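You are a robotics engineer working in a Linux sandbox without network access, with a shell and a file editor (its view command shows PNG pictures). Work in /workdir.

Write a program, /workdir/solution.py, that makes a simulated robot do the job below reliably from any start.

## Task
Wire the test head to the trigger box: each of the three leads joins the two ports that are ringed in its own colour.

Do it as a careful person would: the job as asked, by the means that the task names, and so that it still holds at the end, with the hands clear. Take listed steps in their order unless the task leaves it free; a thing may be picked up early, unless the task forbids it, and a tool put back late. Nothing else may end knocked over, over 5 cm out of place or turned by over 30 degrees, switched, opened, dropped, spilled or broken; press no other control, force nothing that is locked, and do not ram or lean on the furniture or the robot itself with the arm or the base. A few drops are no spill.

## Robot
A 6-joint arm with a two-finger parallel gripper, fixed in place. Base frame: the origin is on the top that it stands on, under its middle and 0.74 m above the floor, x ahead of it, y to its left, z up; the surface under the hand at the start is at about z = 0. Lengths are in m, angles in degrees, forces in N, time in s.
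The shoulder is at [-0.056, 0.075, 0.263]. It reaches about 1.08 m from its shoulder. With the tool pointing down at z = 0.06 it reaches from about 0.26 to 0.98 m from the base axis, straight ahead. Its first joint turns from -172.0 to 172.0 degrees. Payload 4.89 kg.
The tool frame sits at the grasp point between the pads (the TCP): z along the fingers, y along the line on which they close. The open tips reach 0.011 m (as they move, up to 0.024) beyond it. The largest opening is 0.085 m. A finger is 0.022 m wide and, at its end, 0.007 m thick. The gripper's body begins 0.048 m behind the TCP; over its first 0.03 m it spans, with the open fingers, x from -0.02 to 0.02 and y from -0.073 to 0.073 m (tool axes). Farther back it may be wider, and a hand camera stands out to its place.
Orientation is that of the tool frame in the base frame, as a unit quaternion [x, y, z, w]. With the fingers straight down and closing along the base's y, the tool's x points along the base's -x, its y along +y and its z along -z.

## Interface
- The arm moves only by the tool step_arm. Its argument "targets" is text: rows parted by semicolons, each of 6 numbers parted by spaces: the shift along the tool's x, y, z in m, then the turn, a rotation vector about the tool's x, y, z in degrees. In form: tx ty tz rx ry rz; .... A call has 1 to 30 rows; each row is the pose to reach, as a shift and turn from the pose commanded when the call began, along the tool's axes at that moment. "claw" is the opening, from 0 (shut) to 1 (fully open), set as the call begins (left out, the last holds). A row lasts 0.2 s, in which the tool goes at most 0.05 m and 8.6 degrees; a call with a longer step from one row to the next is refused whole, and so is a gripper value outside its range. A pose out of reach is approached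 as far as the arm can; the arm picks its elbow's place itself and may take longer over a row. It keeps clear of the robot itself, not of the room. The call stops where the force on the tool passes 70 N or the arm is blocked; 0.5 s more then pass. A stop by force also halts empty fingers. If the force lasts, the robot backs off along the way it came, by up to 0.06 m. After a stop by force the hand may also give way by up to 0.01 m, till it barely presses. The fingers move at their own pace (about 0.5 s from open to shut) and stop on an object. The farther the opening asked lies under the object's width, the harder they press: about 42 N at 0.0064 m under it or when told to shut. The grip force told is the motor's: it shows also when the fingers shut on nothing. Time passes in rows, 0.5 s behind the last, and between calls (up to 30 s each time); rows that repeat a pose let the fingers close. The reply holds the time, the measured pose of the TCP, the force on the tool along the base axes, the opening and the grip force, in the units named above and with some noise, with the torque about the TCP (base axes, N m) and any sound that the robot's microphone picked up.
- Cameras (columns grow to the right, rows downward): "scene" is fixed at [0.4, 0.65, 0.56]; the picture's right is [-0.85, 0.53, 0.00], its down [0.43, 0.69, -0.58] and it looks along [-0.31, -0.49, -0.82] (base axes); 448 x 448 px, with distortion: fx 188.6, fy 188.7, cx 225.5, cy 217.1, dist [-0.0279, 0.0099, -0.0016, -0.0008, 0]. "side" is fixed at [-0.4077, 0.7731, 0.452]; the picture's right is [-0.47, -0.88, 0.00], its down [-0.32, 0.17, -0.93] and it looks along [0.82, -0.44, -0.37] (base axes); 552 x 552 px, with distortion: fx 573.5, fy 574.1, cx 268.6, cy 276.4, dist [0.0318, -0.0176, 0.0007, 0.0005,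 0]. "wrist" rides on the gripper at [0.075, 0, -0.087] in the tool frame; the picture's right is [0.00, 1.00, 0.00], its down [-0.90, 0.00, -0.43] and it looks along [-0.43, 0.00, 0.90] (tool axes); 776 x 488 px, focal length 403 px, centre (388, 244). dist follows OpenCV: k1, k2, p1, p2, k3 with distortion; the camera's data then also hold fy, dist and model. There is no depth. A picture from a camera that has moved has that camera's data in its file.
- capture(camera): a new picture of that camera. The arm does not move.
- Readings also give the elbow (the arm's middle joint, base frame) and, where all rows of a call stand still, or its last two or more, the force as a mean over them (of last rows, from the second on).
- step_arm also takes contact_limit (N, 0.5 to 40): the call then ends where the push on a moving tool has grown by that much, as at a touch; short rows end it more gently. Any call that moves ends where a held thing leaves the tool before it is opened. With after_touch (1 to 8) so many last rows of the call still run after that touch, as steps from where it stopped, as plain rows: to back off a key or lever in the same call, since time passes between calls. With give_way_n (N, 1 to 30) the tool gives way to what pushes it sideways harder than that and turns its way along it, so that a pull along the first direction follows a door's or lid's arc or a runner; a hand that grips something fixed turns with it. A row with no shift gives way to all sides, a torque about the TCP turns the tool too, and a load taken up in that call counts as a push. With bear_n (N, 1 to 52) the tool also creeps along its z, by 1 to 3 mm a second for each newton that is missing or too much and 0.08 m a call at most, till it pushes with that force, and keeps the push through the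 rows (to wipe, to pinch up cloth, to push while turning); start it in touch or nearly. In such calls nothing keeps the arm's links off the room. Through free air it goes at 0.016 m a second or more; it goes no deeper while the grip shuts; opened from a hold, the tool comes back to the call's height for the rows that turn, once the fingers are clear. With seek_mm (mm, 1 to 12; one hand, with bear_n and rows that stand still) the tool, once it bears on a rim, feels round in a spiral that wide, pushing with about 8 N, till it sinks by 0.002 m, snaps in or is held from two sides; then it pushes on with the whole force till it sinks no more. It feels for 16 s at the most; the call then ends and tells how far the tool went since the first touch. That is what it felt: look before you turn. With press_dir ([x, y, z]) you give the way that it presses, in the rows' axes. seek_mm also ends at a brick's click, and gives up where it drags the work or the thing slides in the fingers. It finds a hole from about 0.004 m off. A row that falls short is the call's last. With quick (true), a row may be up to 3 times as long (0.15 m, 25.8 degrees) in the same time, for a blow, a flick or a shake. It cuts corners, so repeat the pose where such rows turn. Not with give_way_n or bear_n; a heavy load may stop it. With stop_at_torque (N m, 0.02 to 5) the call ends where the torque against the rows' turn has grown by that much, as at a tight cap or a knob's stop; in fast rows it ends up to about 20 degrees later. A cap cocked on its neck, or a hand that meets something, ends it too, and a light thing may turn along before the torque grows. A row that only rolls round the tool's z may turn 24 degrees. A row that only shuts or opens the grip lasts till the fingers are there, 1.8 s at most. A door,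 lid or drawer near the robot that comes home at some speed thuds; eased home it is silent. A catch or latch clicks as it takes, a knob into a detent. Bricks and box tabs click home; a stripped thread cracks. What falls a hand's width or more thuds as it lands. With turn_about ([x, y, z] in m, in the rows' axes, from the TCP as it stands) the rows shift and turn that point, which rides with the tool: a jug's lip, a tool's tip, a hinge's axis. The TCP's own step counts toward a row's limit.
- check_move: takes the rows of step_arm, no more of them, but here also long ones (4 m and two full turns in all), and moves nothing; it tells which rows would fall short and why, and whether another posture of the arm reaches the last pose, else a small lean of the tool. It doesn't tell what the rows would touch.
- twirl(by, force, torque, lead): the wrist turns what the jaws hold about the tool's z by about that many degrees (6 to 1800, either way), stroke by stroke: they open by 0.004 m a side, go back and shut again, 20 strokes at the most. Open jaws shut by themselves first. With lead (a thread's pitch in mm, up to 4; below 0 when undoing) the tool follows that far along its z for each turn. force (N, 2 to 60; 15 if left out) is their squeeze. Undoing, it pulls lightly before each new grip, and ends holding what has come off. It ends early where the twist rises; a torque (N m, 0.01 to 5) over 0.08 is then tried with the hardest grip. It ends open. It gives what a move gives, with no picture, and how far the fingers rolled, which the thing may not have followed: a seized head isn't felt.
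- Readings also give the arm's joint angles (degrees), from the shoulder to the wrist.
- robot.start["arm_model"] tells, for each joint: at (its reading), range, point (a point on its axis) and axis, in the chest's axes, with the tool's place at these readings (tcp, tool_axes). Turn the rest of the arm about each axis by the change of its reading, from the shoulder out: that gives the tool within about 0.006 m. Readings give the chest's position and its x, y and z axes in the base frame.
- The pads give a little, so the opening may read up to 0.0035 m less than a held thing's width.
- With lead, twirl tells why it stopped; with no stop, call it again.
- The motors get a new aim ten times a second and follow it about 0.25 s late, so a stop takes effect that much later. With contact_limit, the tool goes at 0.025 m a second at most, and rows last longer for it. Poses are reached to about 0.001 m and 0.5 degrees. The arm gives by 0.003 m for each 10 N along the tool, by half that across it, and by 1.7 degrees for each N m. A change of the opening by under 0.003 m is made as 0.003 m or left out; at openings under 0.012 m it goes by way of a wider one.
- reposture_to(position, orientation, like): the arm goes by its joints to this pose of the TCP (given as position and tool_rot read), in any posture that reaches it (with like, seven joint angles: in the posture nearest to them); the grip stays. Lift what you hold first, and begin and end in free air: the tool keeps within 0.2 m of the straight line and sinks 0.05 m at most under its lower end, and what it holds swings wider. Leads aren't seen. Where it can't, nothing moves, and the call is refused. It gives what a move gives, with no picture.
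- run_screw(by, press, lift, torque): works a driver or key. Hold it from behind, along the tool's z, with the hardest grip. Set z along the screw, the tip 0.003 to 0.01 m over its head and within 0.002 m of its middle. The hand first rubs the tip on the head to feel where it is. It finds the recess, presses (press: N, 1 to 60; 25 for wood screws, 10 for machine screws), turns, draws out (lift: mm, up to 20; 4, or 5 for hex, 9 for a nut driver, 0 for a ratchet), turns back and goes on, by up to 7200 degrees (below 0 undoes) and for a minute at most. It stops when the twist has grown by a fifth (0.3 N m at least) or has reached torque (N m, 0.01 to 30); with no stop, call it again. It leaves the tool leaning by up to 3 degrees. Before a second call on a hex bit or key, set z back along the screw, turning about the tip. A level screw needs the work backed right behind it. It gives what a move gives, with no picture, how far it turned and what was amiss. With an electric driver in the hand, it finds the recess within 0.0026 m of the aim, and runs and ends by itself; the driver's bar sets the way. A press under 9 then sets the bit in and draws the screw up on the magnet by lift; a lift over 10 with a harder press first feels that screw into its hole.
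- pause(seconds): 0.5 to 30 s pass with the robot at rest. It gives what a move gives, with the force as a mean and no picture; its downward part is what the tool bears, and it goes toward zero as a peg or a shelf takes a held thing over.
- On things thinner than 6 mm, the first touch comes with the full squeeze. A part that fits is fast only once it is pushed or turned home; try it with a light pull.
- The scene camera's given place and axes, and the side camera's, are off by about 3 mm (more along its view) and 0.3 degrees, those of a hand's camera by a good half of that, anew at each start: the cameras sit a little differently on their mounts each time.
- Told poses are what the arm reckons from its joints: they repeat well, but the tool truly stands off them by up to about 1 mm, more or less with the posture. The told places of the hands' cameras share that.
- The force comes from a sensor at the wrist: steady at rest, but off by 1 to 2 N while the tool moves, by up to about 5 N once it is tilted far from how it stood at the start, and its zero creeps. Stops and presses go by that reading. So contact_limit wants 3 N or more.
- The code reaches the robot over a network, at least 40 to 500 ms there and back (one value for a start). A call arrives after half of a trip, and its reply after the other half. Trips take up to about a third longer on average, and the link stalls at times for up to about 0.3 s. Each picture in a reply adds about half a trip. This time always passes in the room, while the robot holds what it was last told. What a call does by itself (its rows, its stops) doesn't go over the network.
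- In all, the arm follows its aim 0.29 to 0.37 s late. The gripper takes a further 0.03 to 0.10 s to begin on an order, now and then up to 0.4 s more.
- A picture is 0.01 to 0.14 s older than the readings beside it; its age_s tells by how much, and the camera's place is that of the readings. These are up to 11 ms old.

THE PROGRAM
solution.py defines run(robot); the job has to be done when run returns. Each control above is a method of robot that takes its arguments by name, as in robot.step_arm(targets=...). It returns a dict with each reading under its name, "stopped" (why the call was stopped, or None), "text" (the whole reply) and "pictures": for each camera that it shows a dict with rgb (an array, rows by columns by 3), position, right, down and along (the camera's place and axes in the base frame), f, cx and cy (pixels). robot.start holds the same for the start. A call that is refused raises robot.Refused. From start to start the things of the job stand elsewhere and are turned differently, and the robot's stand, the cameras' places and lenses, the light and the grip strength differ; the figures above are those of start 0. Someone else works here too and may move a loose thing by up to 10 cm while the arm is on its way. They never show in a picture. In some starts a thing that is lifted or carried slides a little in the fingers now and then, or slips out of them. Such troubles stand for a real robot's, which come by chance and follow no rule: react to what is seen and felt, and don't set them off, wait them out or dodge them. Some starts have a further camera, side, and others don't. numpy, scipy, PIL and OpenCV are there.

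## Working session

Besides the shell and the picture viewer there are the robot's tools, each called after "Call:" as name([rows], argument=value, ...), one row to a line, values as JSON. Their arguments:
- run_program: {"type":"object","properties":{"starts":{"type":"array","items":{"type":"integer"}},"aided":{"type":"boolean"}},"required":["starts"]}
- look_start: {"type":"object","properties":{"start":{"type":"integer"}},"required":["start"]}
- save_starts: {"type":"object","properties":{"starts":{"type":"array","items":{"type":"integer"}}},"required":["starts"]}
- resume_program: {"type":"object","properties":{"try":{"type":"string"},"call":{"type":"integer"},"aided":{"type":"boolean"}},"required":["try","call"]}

Start 0 reads:
t: 0.0
position: [0.2006, 0.4632, 0.3303]
tool_rot: [0.0, 1.0, 0.0, 0.0]
wrist_force: [0.0, 0.0, 0.0]
moment: [0.0, 0.0, 0.0]
opening: 0.0852
finger_force: 0.1
joint angles: [57.0, -1.3, 0.0, 108.4, 107.1, 90.0, 57.1]
elbow: [0.049, -0.004, 0.688]
chest position: [-0.0, -0.0001, 0.2631]
chest axes: [[1.0, 0.0, 0.0], [0.0, 1.0, 0.0], [0.0, 0.0, 1.0]]
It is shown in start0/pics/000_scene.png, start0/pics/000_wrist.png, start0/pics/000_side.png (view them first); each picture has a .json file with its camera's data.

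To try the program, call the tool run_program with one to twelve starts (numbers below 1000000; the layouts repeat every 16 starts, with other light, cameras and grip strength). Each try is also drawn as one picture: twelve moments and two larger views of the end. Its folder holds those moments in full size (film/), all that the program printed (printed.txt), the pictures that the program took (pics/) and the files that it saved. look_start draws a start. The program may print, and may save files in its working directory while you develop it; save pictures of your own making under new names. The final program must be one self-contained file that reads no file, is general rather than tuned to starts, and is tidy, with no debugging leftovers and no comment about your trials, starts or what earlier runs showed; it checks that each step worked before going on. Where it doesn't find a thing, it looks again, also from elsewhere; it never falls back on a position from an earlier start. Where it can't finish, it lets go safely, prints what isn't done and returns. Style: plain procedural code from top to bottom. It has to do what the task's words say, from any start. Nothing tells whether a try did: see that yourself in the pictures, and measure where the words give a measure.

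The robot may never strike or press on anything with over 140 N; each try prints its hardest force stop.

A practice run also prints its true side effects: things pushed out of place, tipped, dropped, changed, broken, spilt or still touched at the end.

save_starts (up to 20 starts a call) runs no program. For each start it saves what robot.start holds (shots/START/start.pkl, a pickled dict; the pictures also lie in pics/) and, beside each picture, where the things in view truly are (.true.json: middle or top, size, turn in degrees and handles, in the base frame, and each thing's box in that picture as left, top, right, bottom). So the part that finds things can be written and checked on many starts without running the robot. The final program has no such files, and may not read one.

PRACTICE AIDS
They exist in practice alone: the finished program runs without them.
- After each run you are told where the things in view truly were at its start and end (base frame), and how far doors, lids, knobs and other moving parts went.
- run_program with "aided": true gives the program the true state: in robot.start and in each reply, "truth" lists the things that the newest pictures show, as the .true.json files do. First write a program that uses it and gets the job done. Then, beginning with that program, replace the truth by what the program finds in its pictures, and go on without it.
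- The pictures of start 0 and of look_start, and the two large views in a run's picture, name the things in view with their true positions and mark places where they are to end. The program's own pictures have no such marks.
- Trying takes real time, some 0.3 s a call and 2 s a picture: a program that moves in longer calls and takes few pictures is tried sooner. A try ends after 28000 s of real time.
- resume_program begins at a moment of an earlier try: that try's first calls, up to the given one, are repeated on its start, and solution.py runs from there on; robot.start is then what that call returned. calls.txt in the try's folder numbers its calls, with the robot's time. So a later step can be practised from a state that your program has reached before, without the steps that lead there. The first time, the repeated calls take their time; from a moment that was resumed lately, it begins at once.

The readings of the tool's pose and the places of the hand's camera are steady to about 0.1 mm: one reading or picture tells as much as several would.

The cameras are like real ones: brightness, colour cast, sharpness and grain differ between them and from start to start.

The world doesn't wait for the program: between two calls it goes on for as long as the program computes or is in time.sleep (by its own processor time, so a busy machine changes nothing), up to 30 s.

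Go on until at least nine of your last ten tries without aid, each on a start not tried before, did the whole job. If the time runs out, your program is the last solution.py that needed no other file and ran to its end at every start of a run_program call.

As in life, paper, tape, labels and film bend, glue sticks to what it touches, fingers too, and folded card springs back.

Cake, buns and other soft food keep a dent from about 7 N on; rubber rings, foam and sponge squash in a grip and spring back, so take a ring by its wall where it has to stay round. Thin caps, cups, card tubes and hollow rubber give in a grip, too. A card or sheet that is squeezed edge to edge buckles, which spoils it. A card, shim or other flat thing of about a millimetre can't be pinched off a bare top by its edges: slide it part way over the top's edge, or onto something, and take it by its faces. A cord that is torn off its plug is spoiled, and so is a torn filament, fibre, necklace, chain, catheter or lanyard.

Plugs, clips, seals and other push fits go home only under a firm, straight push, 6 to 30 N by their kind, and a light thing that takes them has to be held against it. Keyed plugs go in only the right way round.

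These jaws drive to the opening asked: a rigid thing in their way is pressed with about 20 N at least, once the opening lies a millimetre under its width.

```bash
cd /workdir; ls -laR . | head -50; cat start0/pics/*.json; nproc; python3 -V; pip list 2>/dev/null | head -50
```

```text
.:
total 16
drwxr-xr-x  4 agent agent 4096 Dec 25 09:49 .
drwxr-xr-x 22 root  root  4096 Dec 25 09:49 ..
drwxr-xr-x  2 agent agent 4096 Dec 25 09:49 pics
drwxr-xr-x  3 agent agent 4096 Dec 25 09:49 start0

./pics:
total 8
drwxr-xr-x 2 agent agent 4096 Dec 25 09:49 .
drwxr-xr-x 4 agent agent 4096 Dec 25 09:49 ..

./start0:
total 12
drwxr-xr-x 3 agent agent 4096 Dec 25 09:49 .
drwxr-xr-x 4 agent agent 4096 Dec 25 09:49 ..
drwxr-xr-x 2 agent agent 4096 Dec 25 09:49 pics

./start0/pics:
total 1260
drwxr-xr-x 2 agent agent   4096 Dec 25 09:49 .
drwxr-xr-x 3 agent agent   4096 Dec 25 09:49 ..
-rw-r--r-- 1 agent agent    269 Jan  1  1970 000_scene.json
-rw-r--r-- 1 agent agent 278564 Jan  1  1970 000_scene.png
-rw-r--r-- 1 agent agent    275 Jan  1  1970 000_side.json
-rw-r--r-- 1 agent agent 444347 Jan  1  1970 000_side.png
-rw-r--r-- 1 agent agent    194 Jan  1  1970 000_wrist.json
-rw-r--r-- 1 agent agent 536607 Jan  1  1970 000_wrist.png
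{"position": [0.4, 0.65, 0.56], "right": [-0.847, 0.5316, 0.0], "down": [0.4338, 0.6912, -0.578], "along": [-0.3072, -0.4895, -0.8161], "f": 188.6, "cx": 225.5, "cy": 217.1, "fy": 188.7, "dist": [-0.0279, 0.0099, -0.0016, -0.0008, 0], "model": "radial", "age_s": 0.101}{"position": [-0.4077, 0.7731, 0.452], "right": [-0.4688, -0.8833, 0.0], "down": [-0.3243, 0.1721, -0.9302], "along": [0.8216, -0.4361, -0.3672], "f": 573.5, "cx": 268.6, "cy": 276.4, "fy": 574.1, "dist": [0.0318, -0.0176, 0.0007, 0.0005, 0], "model": "radial", "age_s": 0.1}{"position": [0.1259, 0.4641, 0.4182], "right": [-0.0003, 1.0, 0.0013], "down": [0.902, -0.0003, 0.4317], "along": [0.4317, 0.0012, -0.902], "f": 403.0, "cx": 388.0, "cy": 244.0, "age_s": 0.038}2
Python 3.13.15
```

View /workdir/start0/pics/000_scene.png

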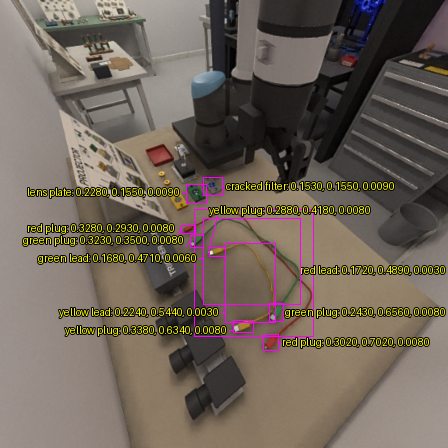

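View /workdir/start0/pics/000_wrist.png

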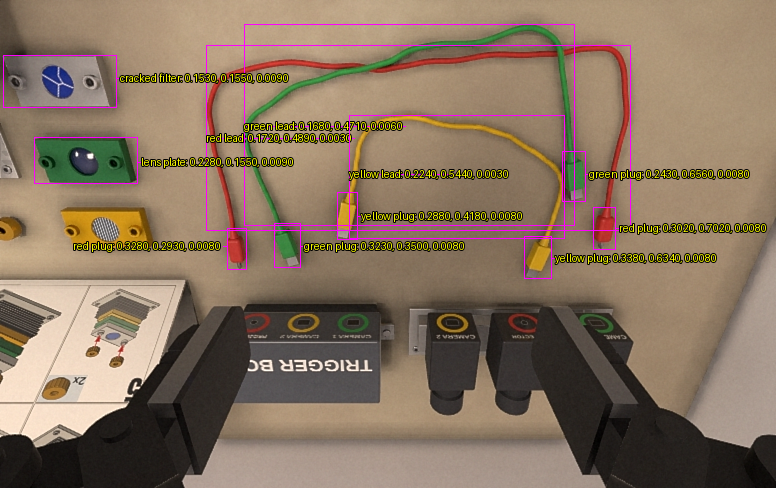

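View /workdir/start0/pics/000_side.png

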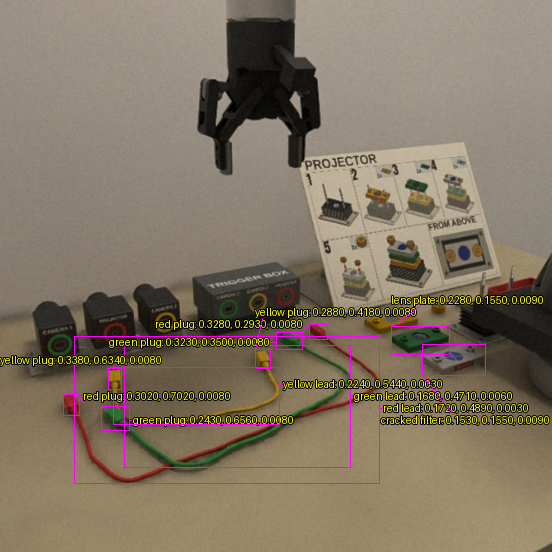

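Call:
save_starts(starts=[0,1,2,3,4,5,6,7,8,9,10,11,12,13,14,15])

```text
shots/0: start.pkl, pics/000_scene.true.json, pics/000_wrist.true.json, pics/000_side.true.json
shots/1: start.pkl, pics/000_scene.true.json, pics/000_wrist.true.json, pics/000_side.true.json
shots/2: start.pkl, pics/000_scene.true.json, pics/000_wrist.true.json, pics/000_side.true.json
shots/3: start.pkl, pics/000_scene.true.json, pics/000_wrist.true.json, pics/000_side.true.json
shots/4: start.pkl, pics/000_scene.true.json, pics/000_wrist.true.json, pics/000_side.true.json
shots/5: start.pkl, pics/000_scene.true.json, pics/000_wrist.true.json, pics/000_side.true.json
shots/6: start.pkl, pics/000_scene.true.json, pics/000_wrist.true.json, pics/000_side.true.json
shots/7: start.pkl, pics/000_scene.true.json, pics/000_wrist.true.json, pics/000_side.true.json
shots/8: start.pkl, pics/000_scene.true.json, pics/000_wrist.true.json, pics/000_side.true.json
shots/9: start.pkl, pics/000_scene.true.json, pics/000_wrist.true.json, pics/000_side.true.json
shots/10: start.pkl, pics/000_scene.true.json, pics/000_wrist.true.json, pics/000_side.true.json
shots/11: start.pkl, pics/000_scene.true.json, pics/000_wrist.true.json, pics/000_side.true.json
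shots/12: start.pkl, pics/000_scene.true.json, pics/000_wrist.true.json, pics/000_side.true.json
shots/13: start.pkl, pics/000_scene.true.json, pics/000_wrist.true.json, pics/000_side.true.json
shots/14: start.pkl, pics/000_scene.true.json, pics/000_wrist.true.json, pics/000_side.true.json
shots/15: start.pkl, pics/000_scene.true.json, pics/000_wrist.true.json, pics/000_side.true.json
```

```bash
cd /workdir; ls -R shots | head -40; cat shots/0/pics/*wrist*.true.json; python3 -c "
import pickle
d=pickle.load(open('shots/0/start.pkl','rb'))
for k,v in d.items():
    if k!='pictures': print(k,v)
    else:
        for c,p in v.items(): print(c,{a:(b if a!='rgb' else b.shape) for a,b in p.items()})
import numpy, scipy, cv2, PIL
print(numpy.__version__, scipy.__version__, cv2.__version__)
"
```

```text
shots:
0
1
10
11
12
13
14
15
2
3
4
5
6
7
8
9

shots/0:
pics
start.pkl

shots/0/pics:
000_scene.json
000_scene.png
000_scene.true.json
000_side.json
000_side.png
000_side.true.json
000_wrist.json
000_wrist.png
000_wrist.true.json

shots/1:
pics
start.pkl

shots/1/pics:
000_scene.json
000_scene.png
{"time_s": 0.0, "things": [{"name": "red lead", "centre": [0.172, 0.489, 0.003], "corners": [[0.128, 0.676, 0.003], [0.154, 0.3, 0.003], [0.305, 0.292, 0.008], [0.279, 0.7, 0.008]], "top_z": 0.008, "box": [206, 45, 630, 230]}, {"name": "red plug", "centre": [0.302, 0.702, 0.008], "size": [0.016, 0.015, 0.05], "yaw": -86.0, "tilt": 90, "foot_top_z": [0.0, 0.015], "box": [593, 207, 615, 249]}, {"name": "red plug", "centre": [0.328, 0.293, 0.008], "size": [0.016, 0.015, 0.05], "yaw": -89.0, "tilt": 90, "foot_top_z": [0.0, 0.015], "box": [227, 228, 246, 269]}, {"name": "green lead", "centre": [0.168, 0.471, 0.006], "corners": [[0.113, 0.609, 0.008], [0.19, 0.325, 0.003], [0.299, 0.344, 0.008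], [0.219, 0.649, 0.008]], "top_z": 0.008, "box": [244, 24, 574, 225]}, {"name": "green plug", "centre": [0.243, 0.656, 0.008], "size": [0.016, 0.015, 0.053], "yaw": -74.0, "tilt": 90, "foot_top_z": [0.0, 0.015], "box": [562, 151, 585, 201]}, {"name": "green plug", "centre": [0.323, 0.35, 0.008], "size": [0.016, 0.015, 0.053], "yaw": -75.0, "tilt": 90, "foot_top_z": [0.0, 0.015], "box": [274, 223, 300, 267]}, {"name": "yellow lead", "centre": [0.224, 0.544, 0.003], "corners": [[0.192, 0.45, 0.003], [0.264, 0.424, 0.008], [0.314, 0.64, 0.008], [0.243, 0.644, 0.003]], "top_z": 0.008, "box": [349, 115, 564, 238]}, {"name": "yellow plug", "centre": [0.338, 0.634, 0.008], "size": [0.016, 0.015, 0.053], "yaw": -103.0, "tilt": 90, "foot_top_z": [0.0, 0.015], "box": [524, 236, 551, 278]}, {"name": "yellow plug", "centre": [0.288, 0.418, 0.008], "size": [0.016, 0.015, 0.053], "yaw": -103.0, "tilt": 90, "foot_top_z": [0.0, 0.015], "box": [337, 192, 357, 239]}, {"name": "lens plate", "centre": [0.228, 0.155, 0.009], "size": [0.084, 0.044, 0.018], "yaw": -90.0, "tilt": 0, "foot_top_z": [0.0, 0.018], "box": [34, 137, 137, 183]}, {"name": "cracked filter", "centre": [0.153, 0.155, 0.009], "size": [0.084, 0.044, 0.018], "yaw": -90.0, "tilt": 0, "foot_top_z": [0.0, 0.018], "box": [3, 55, 116, 107]}]}stopped None
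text t: 0.0
position: [0.2006, 0.4632, 0.3303]
tool_rot: [0.0, 1.0, 0.0, 0.0]
wrist_force: [0.0, 0.0, 0.0]
moment: [0.0, 0.0, 0.0]
opening: 0.0852
finger_force: 0.1
joint angles: [57.0, -1.3, 0.0, 108.4, 107.1, 90.0, 57.1]
elbow: [0.049, -0.004, 0.688]
chest position: [-0.0, -0.0001, 0.2631]
chest axes: [[1.0, 0.0, 0.0], [0.0, 1.0, 0.0], [0.0, 0.0, 1.0]]
t 0.0
position [0.2006, 0.4632, 0.3303]
tool_rot [0.0, 1.0, 0.0, 0.0]
wrist_force [0.0, 0.0, 0.0]
moment [0.0, 0.0, 0.0]
opening 0.0852
finger_force 0.1
joint angles [57.0, -1.3, 0.0, 108.4, 107.1, 90.0, 57.1]
elbow [0.049, -0.004, 0.688]
chest position [-0.0, -0.0001, 0.2631]
chest axes [[1.0, 0.0, 0.0], [0.0, 1.0, 0.0], [0.0, 0.0, 1.0]]
scene {'position': array([0.4 , 0.65, 0.56]), 'right': array([-0.847 ,  0.5316,  0.    ]), 'down': array([ 0.4338,  0.6912, -0.578 ]), 'along': array([-0.3072, -0.4895, -0.8161]), 'f': 188.6, 'cx': 225.5, 'cy': 217.1, 'fy': 188.7, 'dist': array([-0.0279,  0.0099, -0.0016, -0.0008,  0.    ]), 'model': 'radial', 'age_s': 0.101, 'rgb': (448, 448, 3)}
wrist {'position': array([0.1259, 0.4641, 0.4182]), 'right': array([-3.0e-04,  1.0e+00,  1.3e-03]), 'down': array([ 9.020e-01, -3.000e-04,  4.317e-01]), 'along': array([ 0.4317,  0.0012, -0.902 ]), 'f': 403.0, 'cx': 388.0, 'cy': 244.0, 'age_s': 0.038, 'rgb': (488, 776, 3)}
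side {'position': array([-0.4077,  0.7731,  0.452 ]), 'right': array([-0.4688, -0.8833,  0.    ]), 'down': array([-0.3243,  0.1721, -0.9302]), 'along': array([ 0.8216, -0.4361, -0.3672]), 'f': 573.5, 'cx': 268.6, 'cy': 276.4, 'fy': 574.1, 'dist': array([ 0.0318, -0.0176,  0.0007,  0.0005,  0.    ]), 'model': 'radial', 'age_s': 0.1, 'rgb': (552, 552, 3)}
arm_model {'at': [57.04, -1.27, 0.0, 108.41, 107.14, 90.0, 57.09], 'range': [[-170.0, 170.0], [-95.0, 112.0], [0.0, 0.0], [2.0, 164.0], [-66.0, 273.0], [-170.0, 170.0], [-175.0, 175.0]], 'point': [[0.06, 0.0, 0.0], [-0.0558, 0.0751, 0.0], [-0.0558, 0.0751, 0.0], [0.049, -0.0041, 0.4249], [0.2528, 0.3102, 0.3094], [0.1462, 0.3793, 0.3094], [0.2006, 0.4632, 0.2094]], 'axis': [[0.0, 0.0, 1.0], [-0.8391, 0.544, 0.0], [0.0, 0.0, 0.0], [-0.8391, 0.544, 0.0], [0.8391, -0.544, 0.0], [-0.544, -0.8391, 0.0001], [-0.0001, 0.0, -1.0]], 'slides': [False, False, False, False, False, False, False], 'tcp': [0.2006, 0.4632, 0.0673], 'tool_axes': [[-1.0, 0.0008, 0.0001], [0.0008, 1.0, 0.0], [-0.0001, 0.0, -1.0]]}
2.3.5 1.16.1 4.12.0
```

```bash
cd /workdir; mkdir -p v; python3 -c "
import pickle, numpy as np, cv2
for g in range(4):
  ims=[]
  for s in range(g*4,g*4+4):
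    d=pickle.load(open(f'shots/{s}/start.pkl','rb'))
    print(s,d['position'],d['tool_rot'],d['joint angles'],list(d['pictures']), d['pictures']['wrist']['f'], d['pictures']['wrist']['rgb'].shape, d['pictures']['scene']['position'])
    im=d['pictures']['wrist']['rgb'].copy()
    cv2.putText(im,str(s),(10,30),0,1,(255,255,255),2)
    ims.append(im)
  cv2.imwrite(f'v/w{g}.png',np.vstack([np.hstack(ims[:2]),np.hstack(ims[2:])])[:,:,::-1])
"
```

```text
0 [0.2006, 0.4632, 0.3303] [0.0, 1.0, 0.0, 0.0] [57.0, -1.3, 0.0, 108.4, 107.1, 90.0, 57.1] ['scene', 'wrist', 'side'] 403.0 (488, 776, 3) [0.4  0.65 0.56]
1 [0.4078, -0.3747, 0.3716] [0.0, 1.0, 0.0, 0.0] [-62.3, 1.1, 0.0, 99.8, 100.9, 90.0, -62.3] ['scene', 'wrist', 'side'] 403.0 (488, 776, 3) [ 0.05 -0.5   0.56]
2 [-0.0453, 0.5789, 0.3714] [0.0, 1.0, 0.0, 0.0] [87.2, 11.8, 0.0, 87.8, 99.6, 90.0, 87.2] ['scene', 'wrist', 'side'] 403.0 (488, 776, 3) [0.4    0.5    0.7201]
3 [-0.0523, 0.4701, 0.3791] [0.0, 1.0, 0.0, 0.0] [87.3, -3.0, 0.0, 102.7, 99.7, 90.0, 87.3] ['scene', 'wrist', 'side'] 403.0 (488, 776, 3) [0.22 0.5  0.72]
4 [0.5817, 0.1653, 0.3328] [0.0, 1.0, 0.0, -0.001] [3.4, 7.4, 0.0, 98.9, 106.2, 90.0, 3.4] ['scene', 'wrist', 'side'] 403.0 (488, 776, 3) [0.4    0.65   0.7201]
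5 [0.4541, 0.378, 0.2754] [0.0, 1.0, 0.001, 0.0] [29.6, 9.9, 0.0, 104.9, 114.8, 90.0, 29.6] ['scene', 'wrist', 'side'] 403.0 (488, 776, 3) [0.22   0.5    0.5601]
6 [0.4679, -0.2077, 0.3363] [0.002, 1.0, 0.0, 0.0] [-44.0, -5.3, 0.0, 111.3, 106.0, 90.0, -43.8] ['scene', 'wrist', 'side'] 403.0 (488, 776, 3) [ 0.05   -0.5     0.7201]
7 [0.2653, 0.4037, 0.3314] [0.0, 1.0, 0.0, 0.0] [45.8, -5.8, 0.0, 112.4, 106.6, 90.0, 45.8] ['scene', 'wrist', 'side'] 403.0 (488, 776, 3) [0.05 0.65 0.56]
8 [0.4388, -0.4605, 0.3521] [-0.001, 1.0, 0.0, 0.0] [-63.5, 13.3, 0.0, 88.9, 102.2, 90.0, -63.6] ['scene', 'wrist', 'side'] 403.0 (488, 776, 3) [0.4  0.65 0.56]
9 [0.283, 0.5003, 0.3174] [-0.001, 1.0, 0.0, 0.0] [51.8, 8.1, 0.0, 100.5, 108.5, 90.0, 51.8] ['scene', 'wrist', 'side'] 403.0 (488, 776, 3) [0.05 0.65 0.56]
10 [0.2446, 0.5853, 0.3792] [0.0, 1.0, 0.0, 0.0] [59.9, 15.0, 0.0, 82.6, 97.7, 90.0, 59.9] ['scene', 'wrist', 'side'] 403.0 (488, 776, 3) [ 0.22 -0.65  0.72]
11 [0.1508, 0.4478, 0.3122] [0.0, 1.0, 0.0, 0.0] [61.5, -4.4, 0.0, 114.1, 109.8, 90.0, 61.5] ['scene', 'wrist', 'side'] 403.0 (488, 776, 3) [0.4  0.65 0.72]
12 [0.3498, -0.4604, 0.3468] [0.0, 1.0, 0.0, 0.0] [-72.1, 6.4, 0.0, 97.8, 104.2, 90.0, -72.0] ['scene', 'wrist', 'side'] 403.0 (488, 776, 3) [ 0.05 -0.5   0.56]
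13 [0.3906, 0.1974, 0.3706] [0.0, 1.0, 0.0, 0.001] [10.5, -17.4, 0.0, 115.6, 98.3, 90.1, 10.5] ['scene', 'wrist', 'side'] 403.0 (488, 776, 3) [0.05 0.65 0.56]
14 [0.4205, 0.1194, 0.3765] [0.0, 1.0, 0.0, 0.0] [-2.3, -18.4, 0.0, 115.4, 97.0, 90.0, -2.3] ['scene', 'wrist', 'side'] 403.0 (488, 776, 3) [0.22   0.6499 0.56  ]
15 [0.3459, 0.3709, 0.3373] [0.0, 1.0, 0.0, 0.0] [35.7, -3.8, 0.0, 109.7, 105.9, 90.0, 35.7] ['scene', 'wrist', 'side'] 403.0 (488, 776, 3) [ 0.22 -0.65  0.56]
```

View /workdir/v/w0.png

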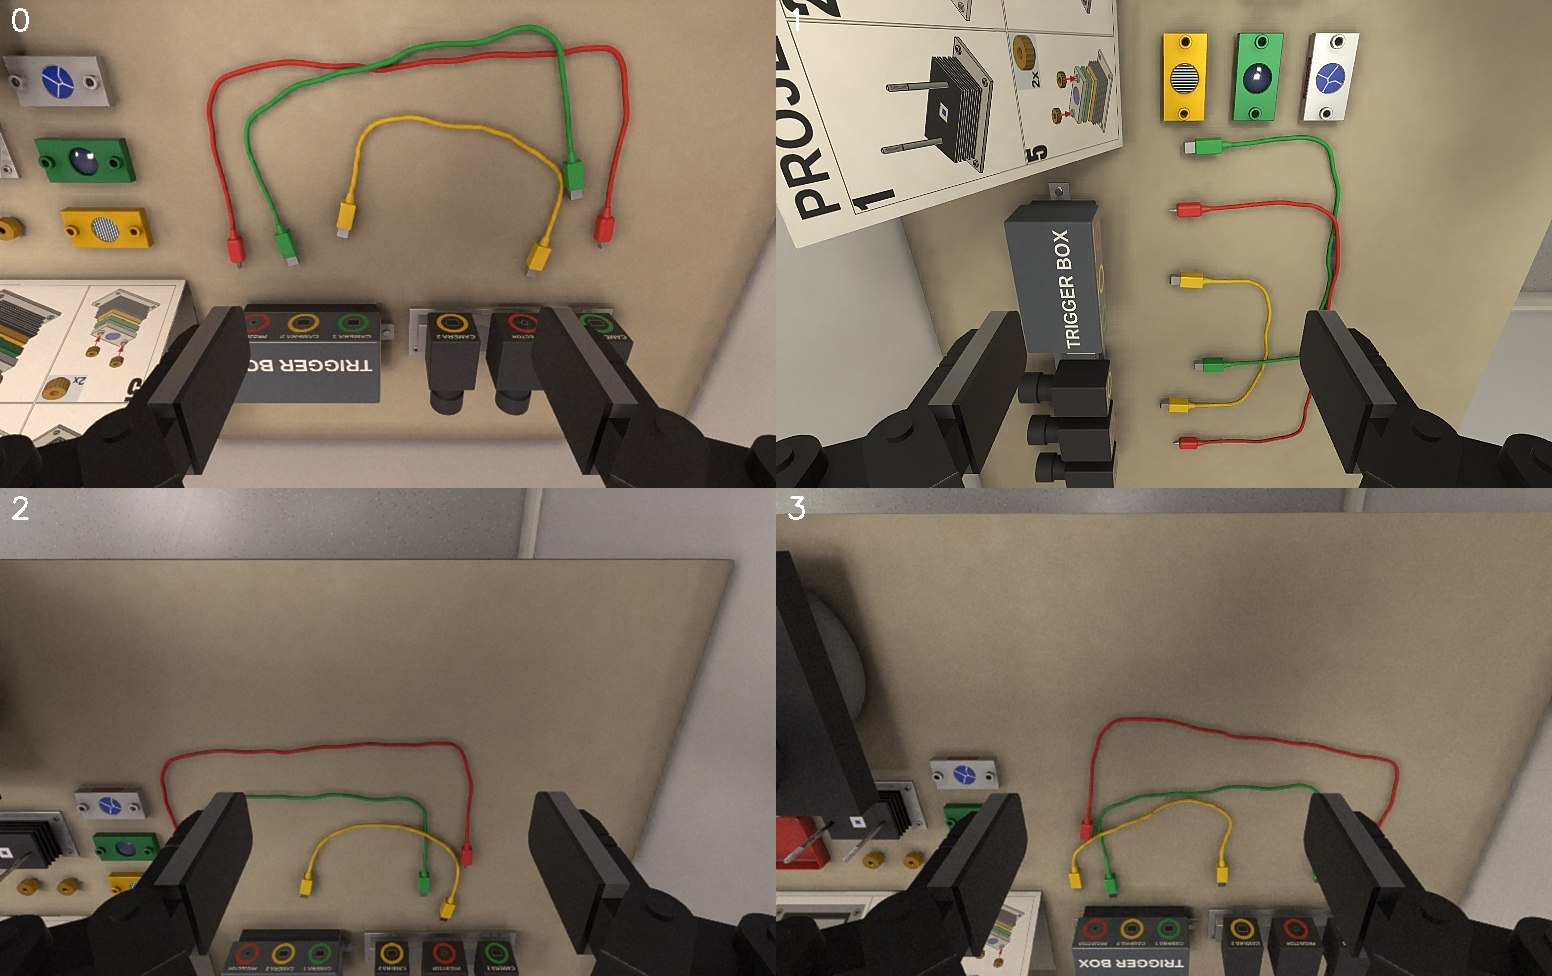

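View /workdir/v/w1.png

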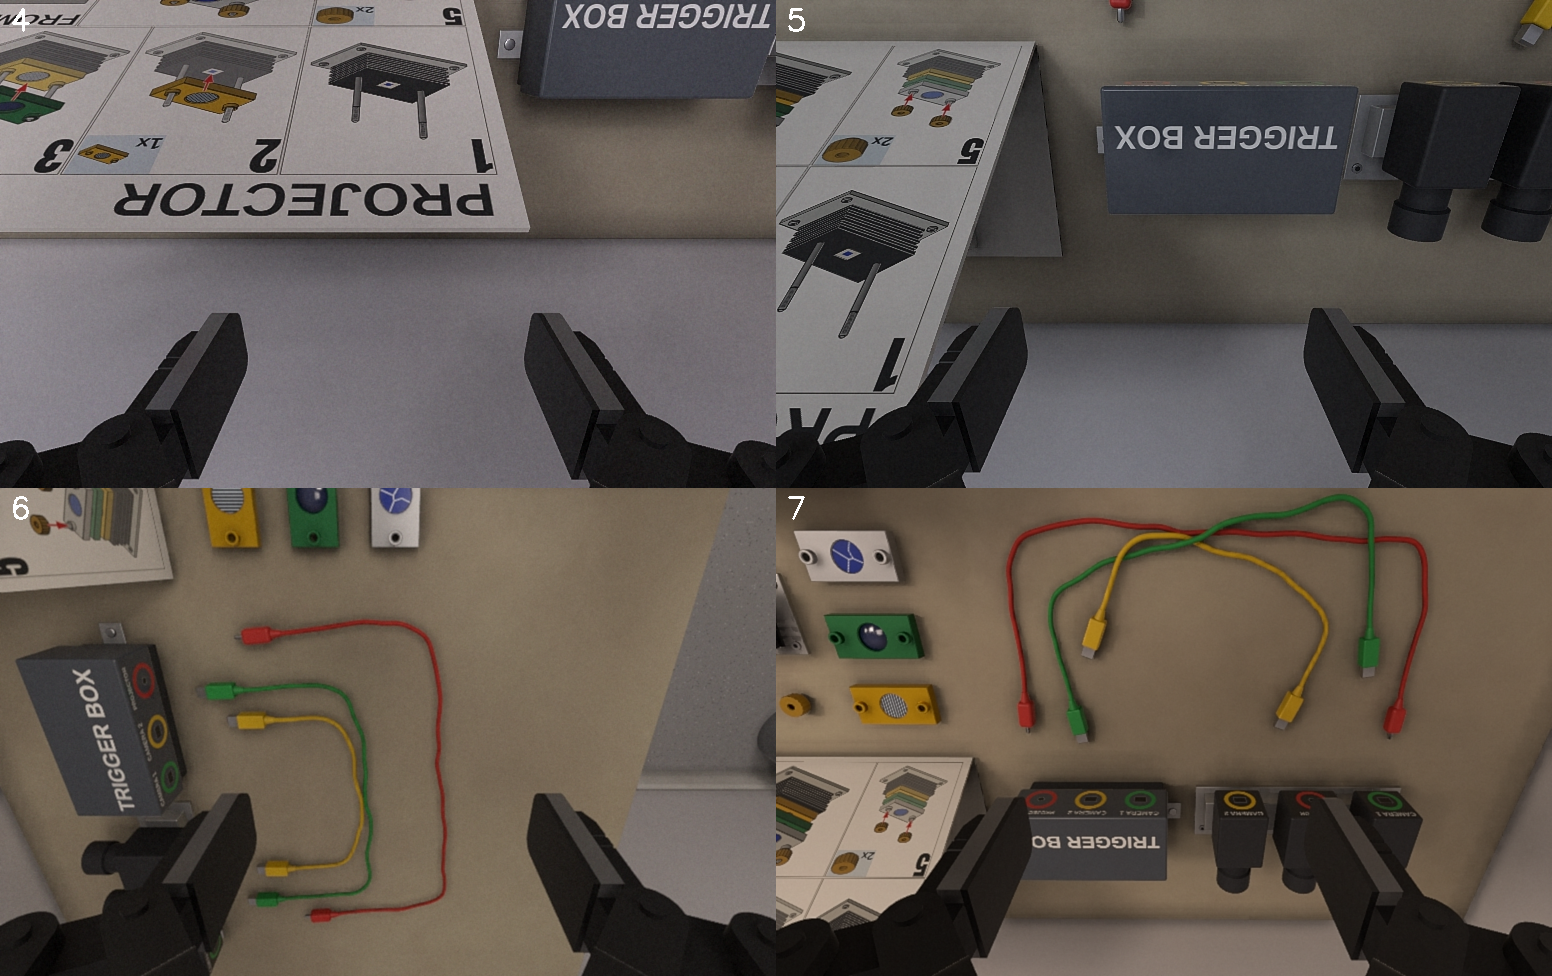

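View /workdir/v/w2.png

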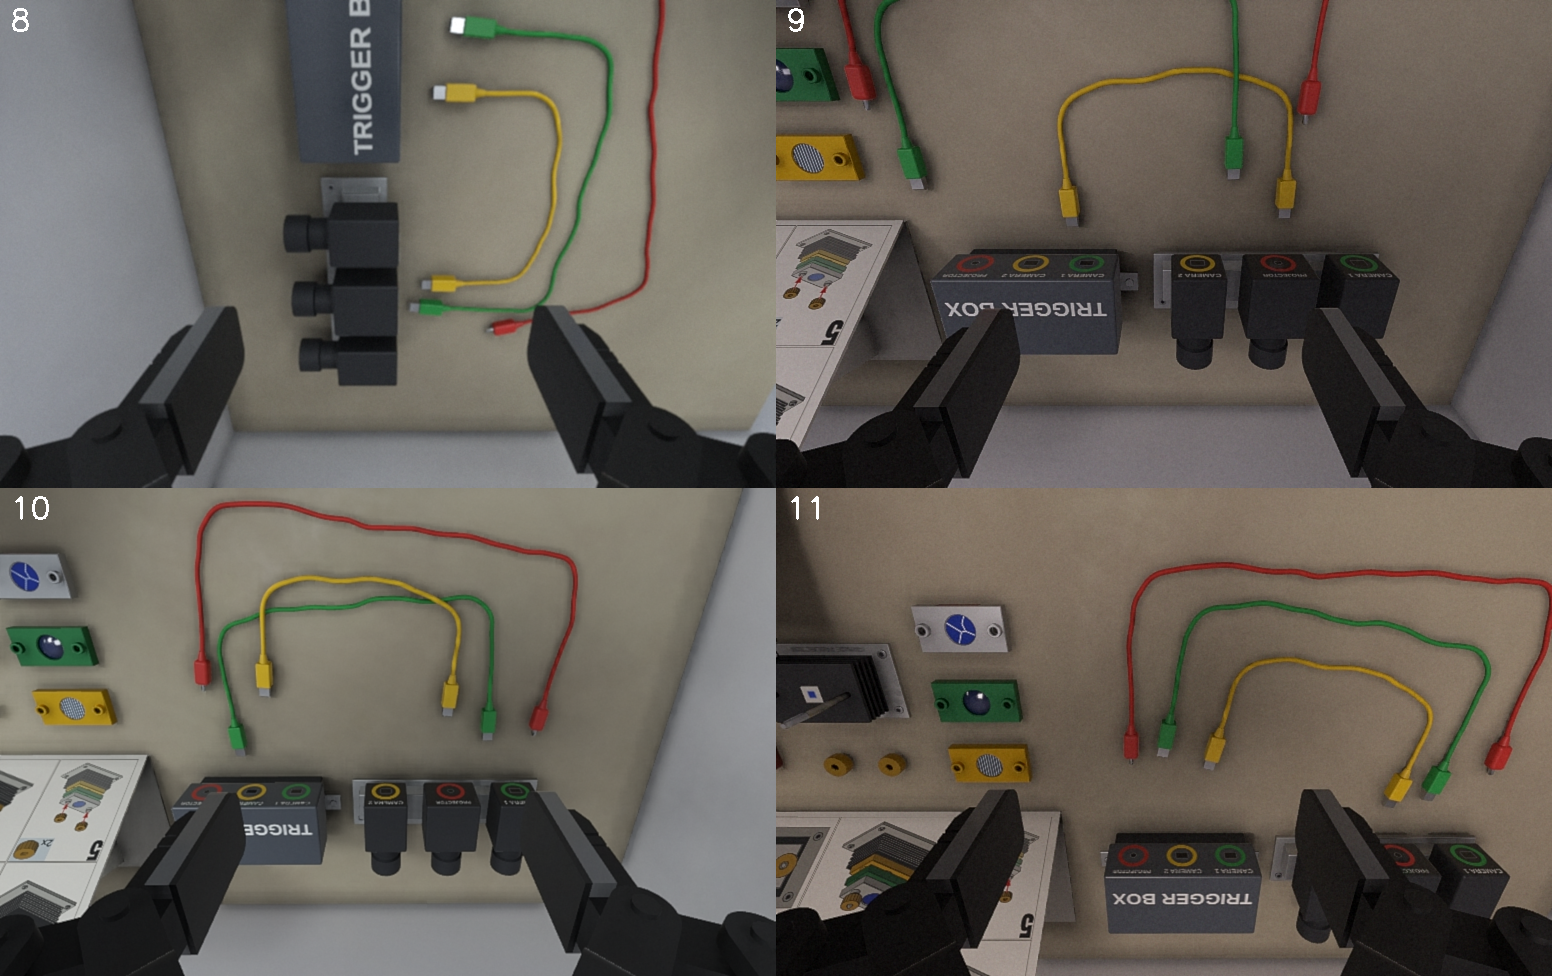

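View /workdir/v/w3.png

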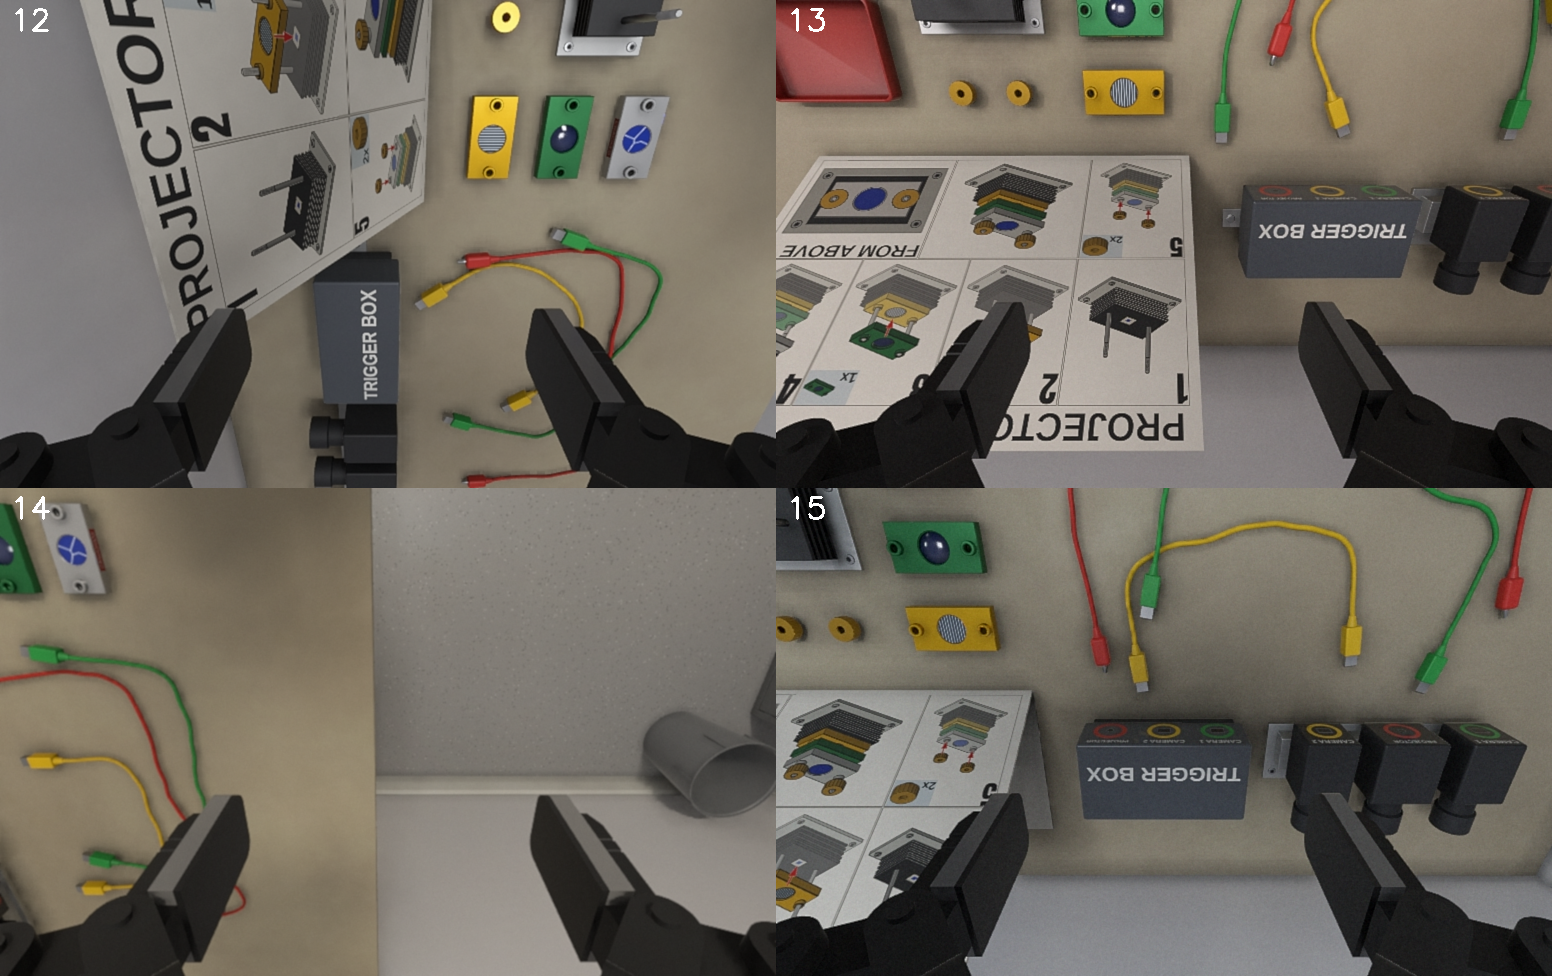

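```bash
cd /workdir; python3 -c "
import pickle, numpy as np, cv2, json
for c in ['scene','side']:
  ims=[]
  for s in range(16):
    d=pickle.load(open(f'shots/{s}/start.pkl','rb'))
    im=cv2.resize(d['pictures'][c]['rgb'],(400,400),interpolation=cv2.INTER_AREA)
    cv2.putText(im,str(s),(10,30),0,1,(255,255,255),2)
    ims.append(im)
  cv2.imwrite(f'v/{c}.png',np.vstack([np.hstack(ims[i*4:i*4+4]) for i in range(4)])[:,:,::-1])
for s in range(16):
  T={}
  for c in ['scene','side','wrist']:
    for t in json.load(open(f'shots/{s}/pics/000_{c}.true.json'))['things']:
      T[(t['name'],tuple(t['centre']))]=t
  print(s,' | '.join(f\"{k[0][0]} {k[1][0]:.3f},{k[1][1]:.3f},{k[1][2]:.3f} {t.get('yaw'):.0f} {t.get('tilt')}\" for k,t in sorted(T.items()) if 'plug' in k[0]), set(k[0] for k in T if 'plug' not in k[0] and 'lead' not in k[0]))
"
```

```text
0 g 0.243,0.656,0.008 -74 90 | g 0.323,0.350,0.008 -75 90 | r 0.302,0.702,0.008 -86 90 | r 0.328,0.293,0.008 -89 90 | y 0.288,0.418,0.008 -103 90 | y 0.338,0.634,0.008 -103 90 {'cracked filter', 'lens plate'}
1 g 0.425,-0.326,0.008 -177 90 | g 0.738,-0.305,0.008 -176 87 | r 0.500,-0.344,0.008 -177 90 | r 0.903,-0.335,0.008 -180 90 | y 0.597,-0.341,0.008 176 90 | y 0.818,-0.354,0.008 176 90 {'cracked filter', 'rod thumb nut', 'grating plate', 'lens plate', 'projector leaflet'}
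2 g 0.347,0.633,0.008 -90 90 | g 0.348,0.317,0.008 -90 90 | r 0.293,0.693,0.008 -87 90 | r 0.314,0.284,0.008 -87 90 | y 0.351,0.456,0.008 -103 90 | y 0.402,0.672,0.008 -103 90 set()
3 g 0.321,0.701,0.008 -84 90 | g 0.352,0.387,0.008 -84 90 | r 0.247,0.357,0.008 -100 90 | r 0.321,0.760,0.008 -100 90 | y 0.328,0.555,0.008 -87 90 | y 0.340,0.334,0.008 -87 90 set()
4 g 0.257,0.228,0.008 -101 90 | g 0.320,0.537,0.008 -102 90 | r 0.324,0.310,0.008 -94 87 | r 0.364,0.712,0.008 -96 90 | y 0.274,0.480,0.008 -58 90 | y 0.392,0.292,0.008 -58 90 {'lens plate', 'projector leaflet', 'rod thumb nut', 'grating plate'}
5 g 0.214,0.294,0.008 -106 90 | g 0.301,0.598,0.008 -106 89 | r 0.287,0.751,0.008 -93 90 | r 0.333,0.345,0.008 -92 90 | y 0.265,0.462,0.008 -112 90 | y 0.348,0.668,0.008 -111 90 {'cracked filter', 'rod thumb nut', 'grating plate', 'lens plate', 'projector leaflet'}
6 g 0.540,-0.394,0.008 -178 90 | g 0.856,-0.384,0.008 -178 90 | r 0.480,-0.345,0.008 -175 90 | r 0.888,-0.308,0.008 -175 90 | y 0.576,-0.365,0.008 -179 90 | y 0.798,-0.363,0.008 -179 90 {'cracked filter', 'lens plate', 'rod thumb nut', 'grating plate'}
7 g 0.294,0.612,0.008 -81 89 | g 0.373,0.304,0.008 -80 90 | r 0.363,0.248,0.008 -93 90 | r 0.369,0.658,0.008 -91 90 | y 0.275,0.330,0.008 -112 87 | y 0.355,0.538,0.008 -111 90 {'cracked filter', 'lens plate'}
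8 g 0.344,-0.375,0.008 174 90 | g 0.659,-0.406,0.008 174 90 | r 0.292,-0.402,0.008 -167 90 | r 0.691,-0.307,0.008 -167 90 | y 0.402,-0.389,0.008 179 90 | y 0.624,-0.392,0.008 179 90 set()
9 g 0.299,0.570,0.008 -87 87 | g 0.309,0.253,0.008 -88 90 | r 0.234,0.226,0.008 -92 90 | r 0.247,0.636,0.008 -92 90 | y 0.341,0.626,0.008 -88 90 | y 0.350,0.404,0.008 -88 90 set()
10 g 0.373,0.713,0.008 -88 90 | g 0.394,0.398,0.008 -87 90 | r 0.308,0.370,0.008 -99 90 | r 0.369,0.776,0.008 -99 90 | y 0.313,0.442,0.008 -95 87 | y 0.339,0.663,0.008 -95 90 set()
11 g 0.267,0.452,0.008 -101 90 | g 0.326,0.763,0.008 -101 90 | r 0.279,0.414,0.008 -92 90 | r 0.293,0.824,0.008 -92 90 | y 0.284,0.505,0.008 -104 90 | y 0.336,0.721,0.008 -104 90 {'cracked filter', 'lens plate', 'grating plate'}
12 g 0.471,-0.245,0.008 160 90 | g 0.770,-0.354,0.008 159 90 | r 0.499,-0.353,0.008 -175 90 | r 0.907,-0.316,0.008 -175 90 | y 0.549,-0.404,0.008 -144 90 | y 0.728,-0.273,0.008 -144 90 {'cracked filter', 'rod thumb nut', 'lens plate', 'grating plate', 'projector leaflet'}
13 g 0.377,0.576,0.008 -89 90 | g 0.380,0.260,0.008 -89 90 | r 0.304,0.313,0.008 -104 90 | r 0.405,0.710,0.008 -104 90 | y 0.275,0.582,0.008 -63 90 | y 0.375,0.384,0.008 -63 90 {'cracked filter', 'rod thumb nut', 'lens plate', 'grating plate', 'projector leaflet'}
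14 g 0.463,-0.272,0.008 171 90 | g 0.769,-0.301,0.008 167 87 | r 0.498,-0.371,0.008 -173 90 | r 0.878,-0.280,0.008 170 90 | y 0.603,-0.326,0.008 -180 90 | y 0.825,-0.329,0.008 180 90 set()
15 g 0.317,0.356,0.008 -100 88 | g 0.396,0.655,0.008 -105 90 | r 0.318,0.710,0.008 -82 90 | r 0.376,0.304,0.008 -82 90 | y 0.366,0.564,0.008 -82 90 | y 0.395,0.344,0.008 -82 90 {'cracked filter', 'grating plate', 'lens plate'}
```

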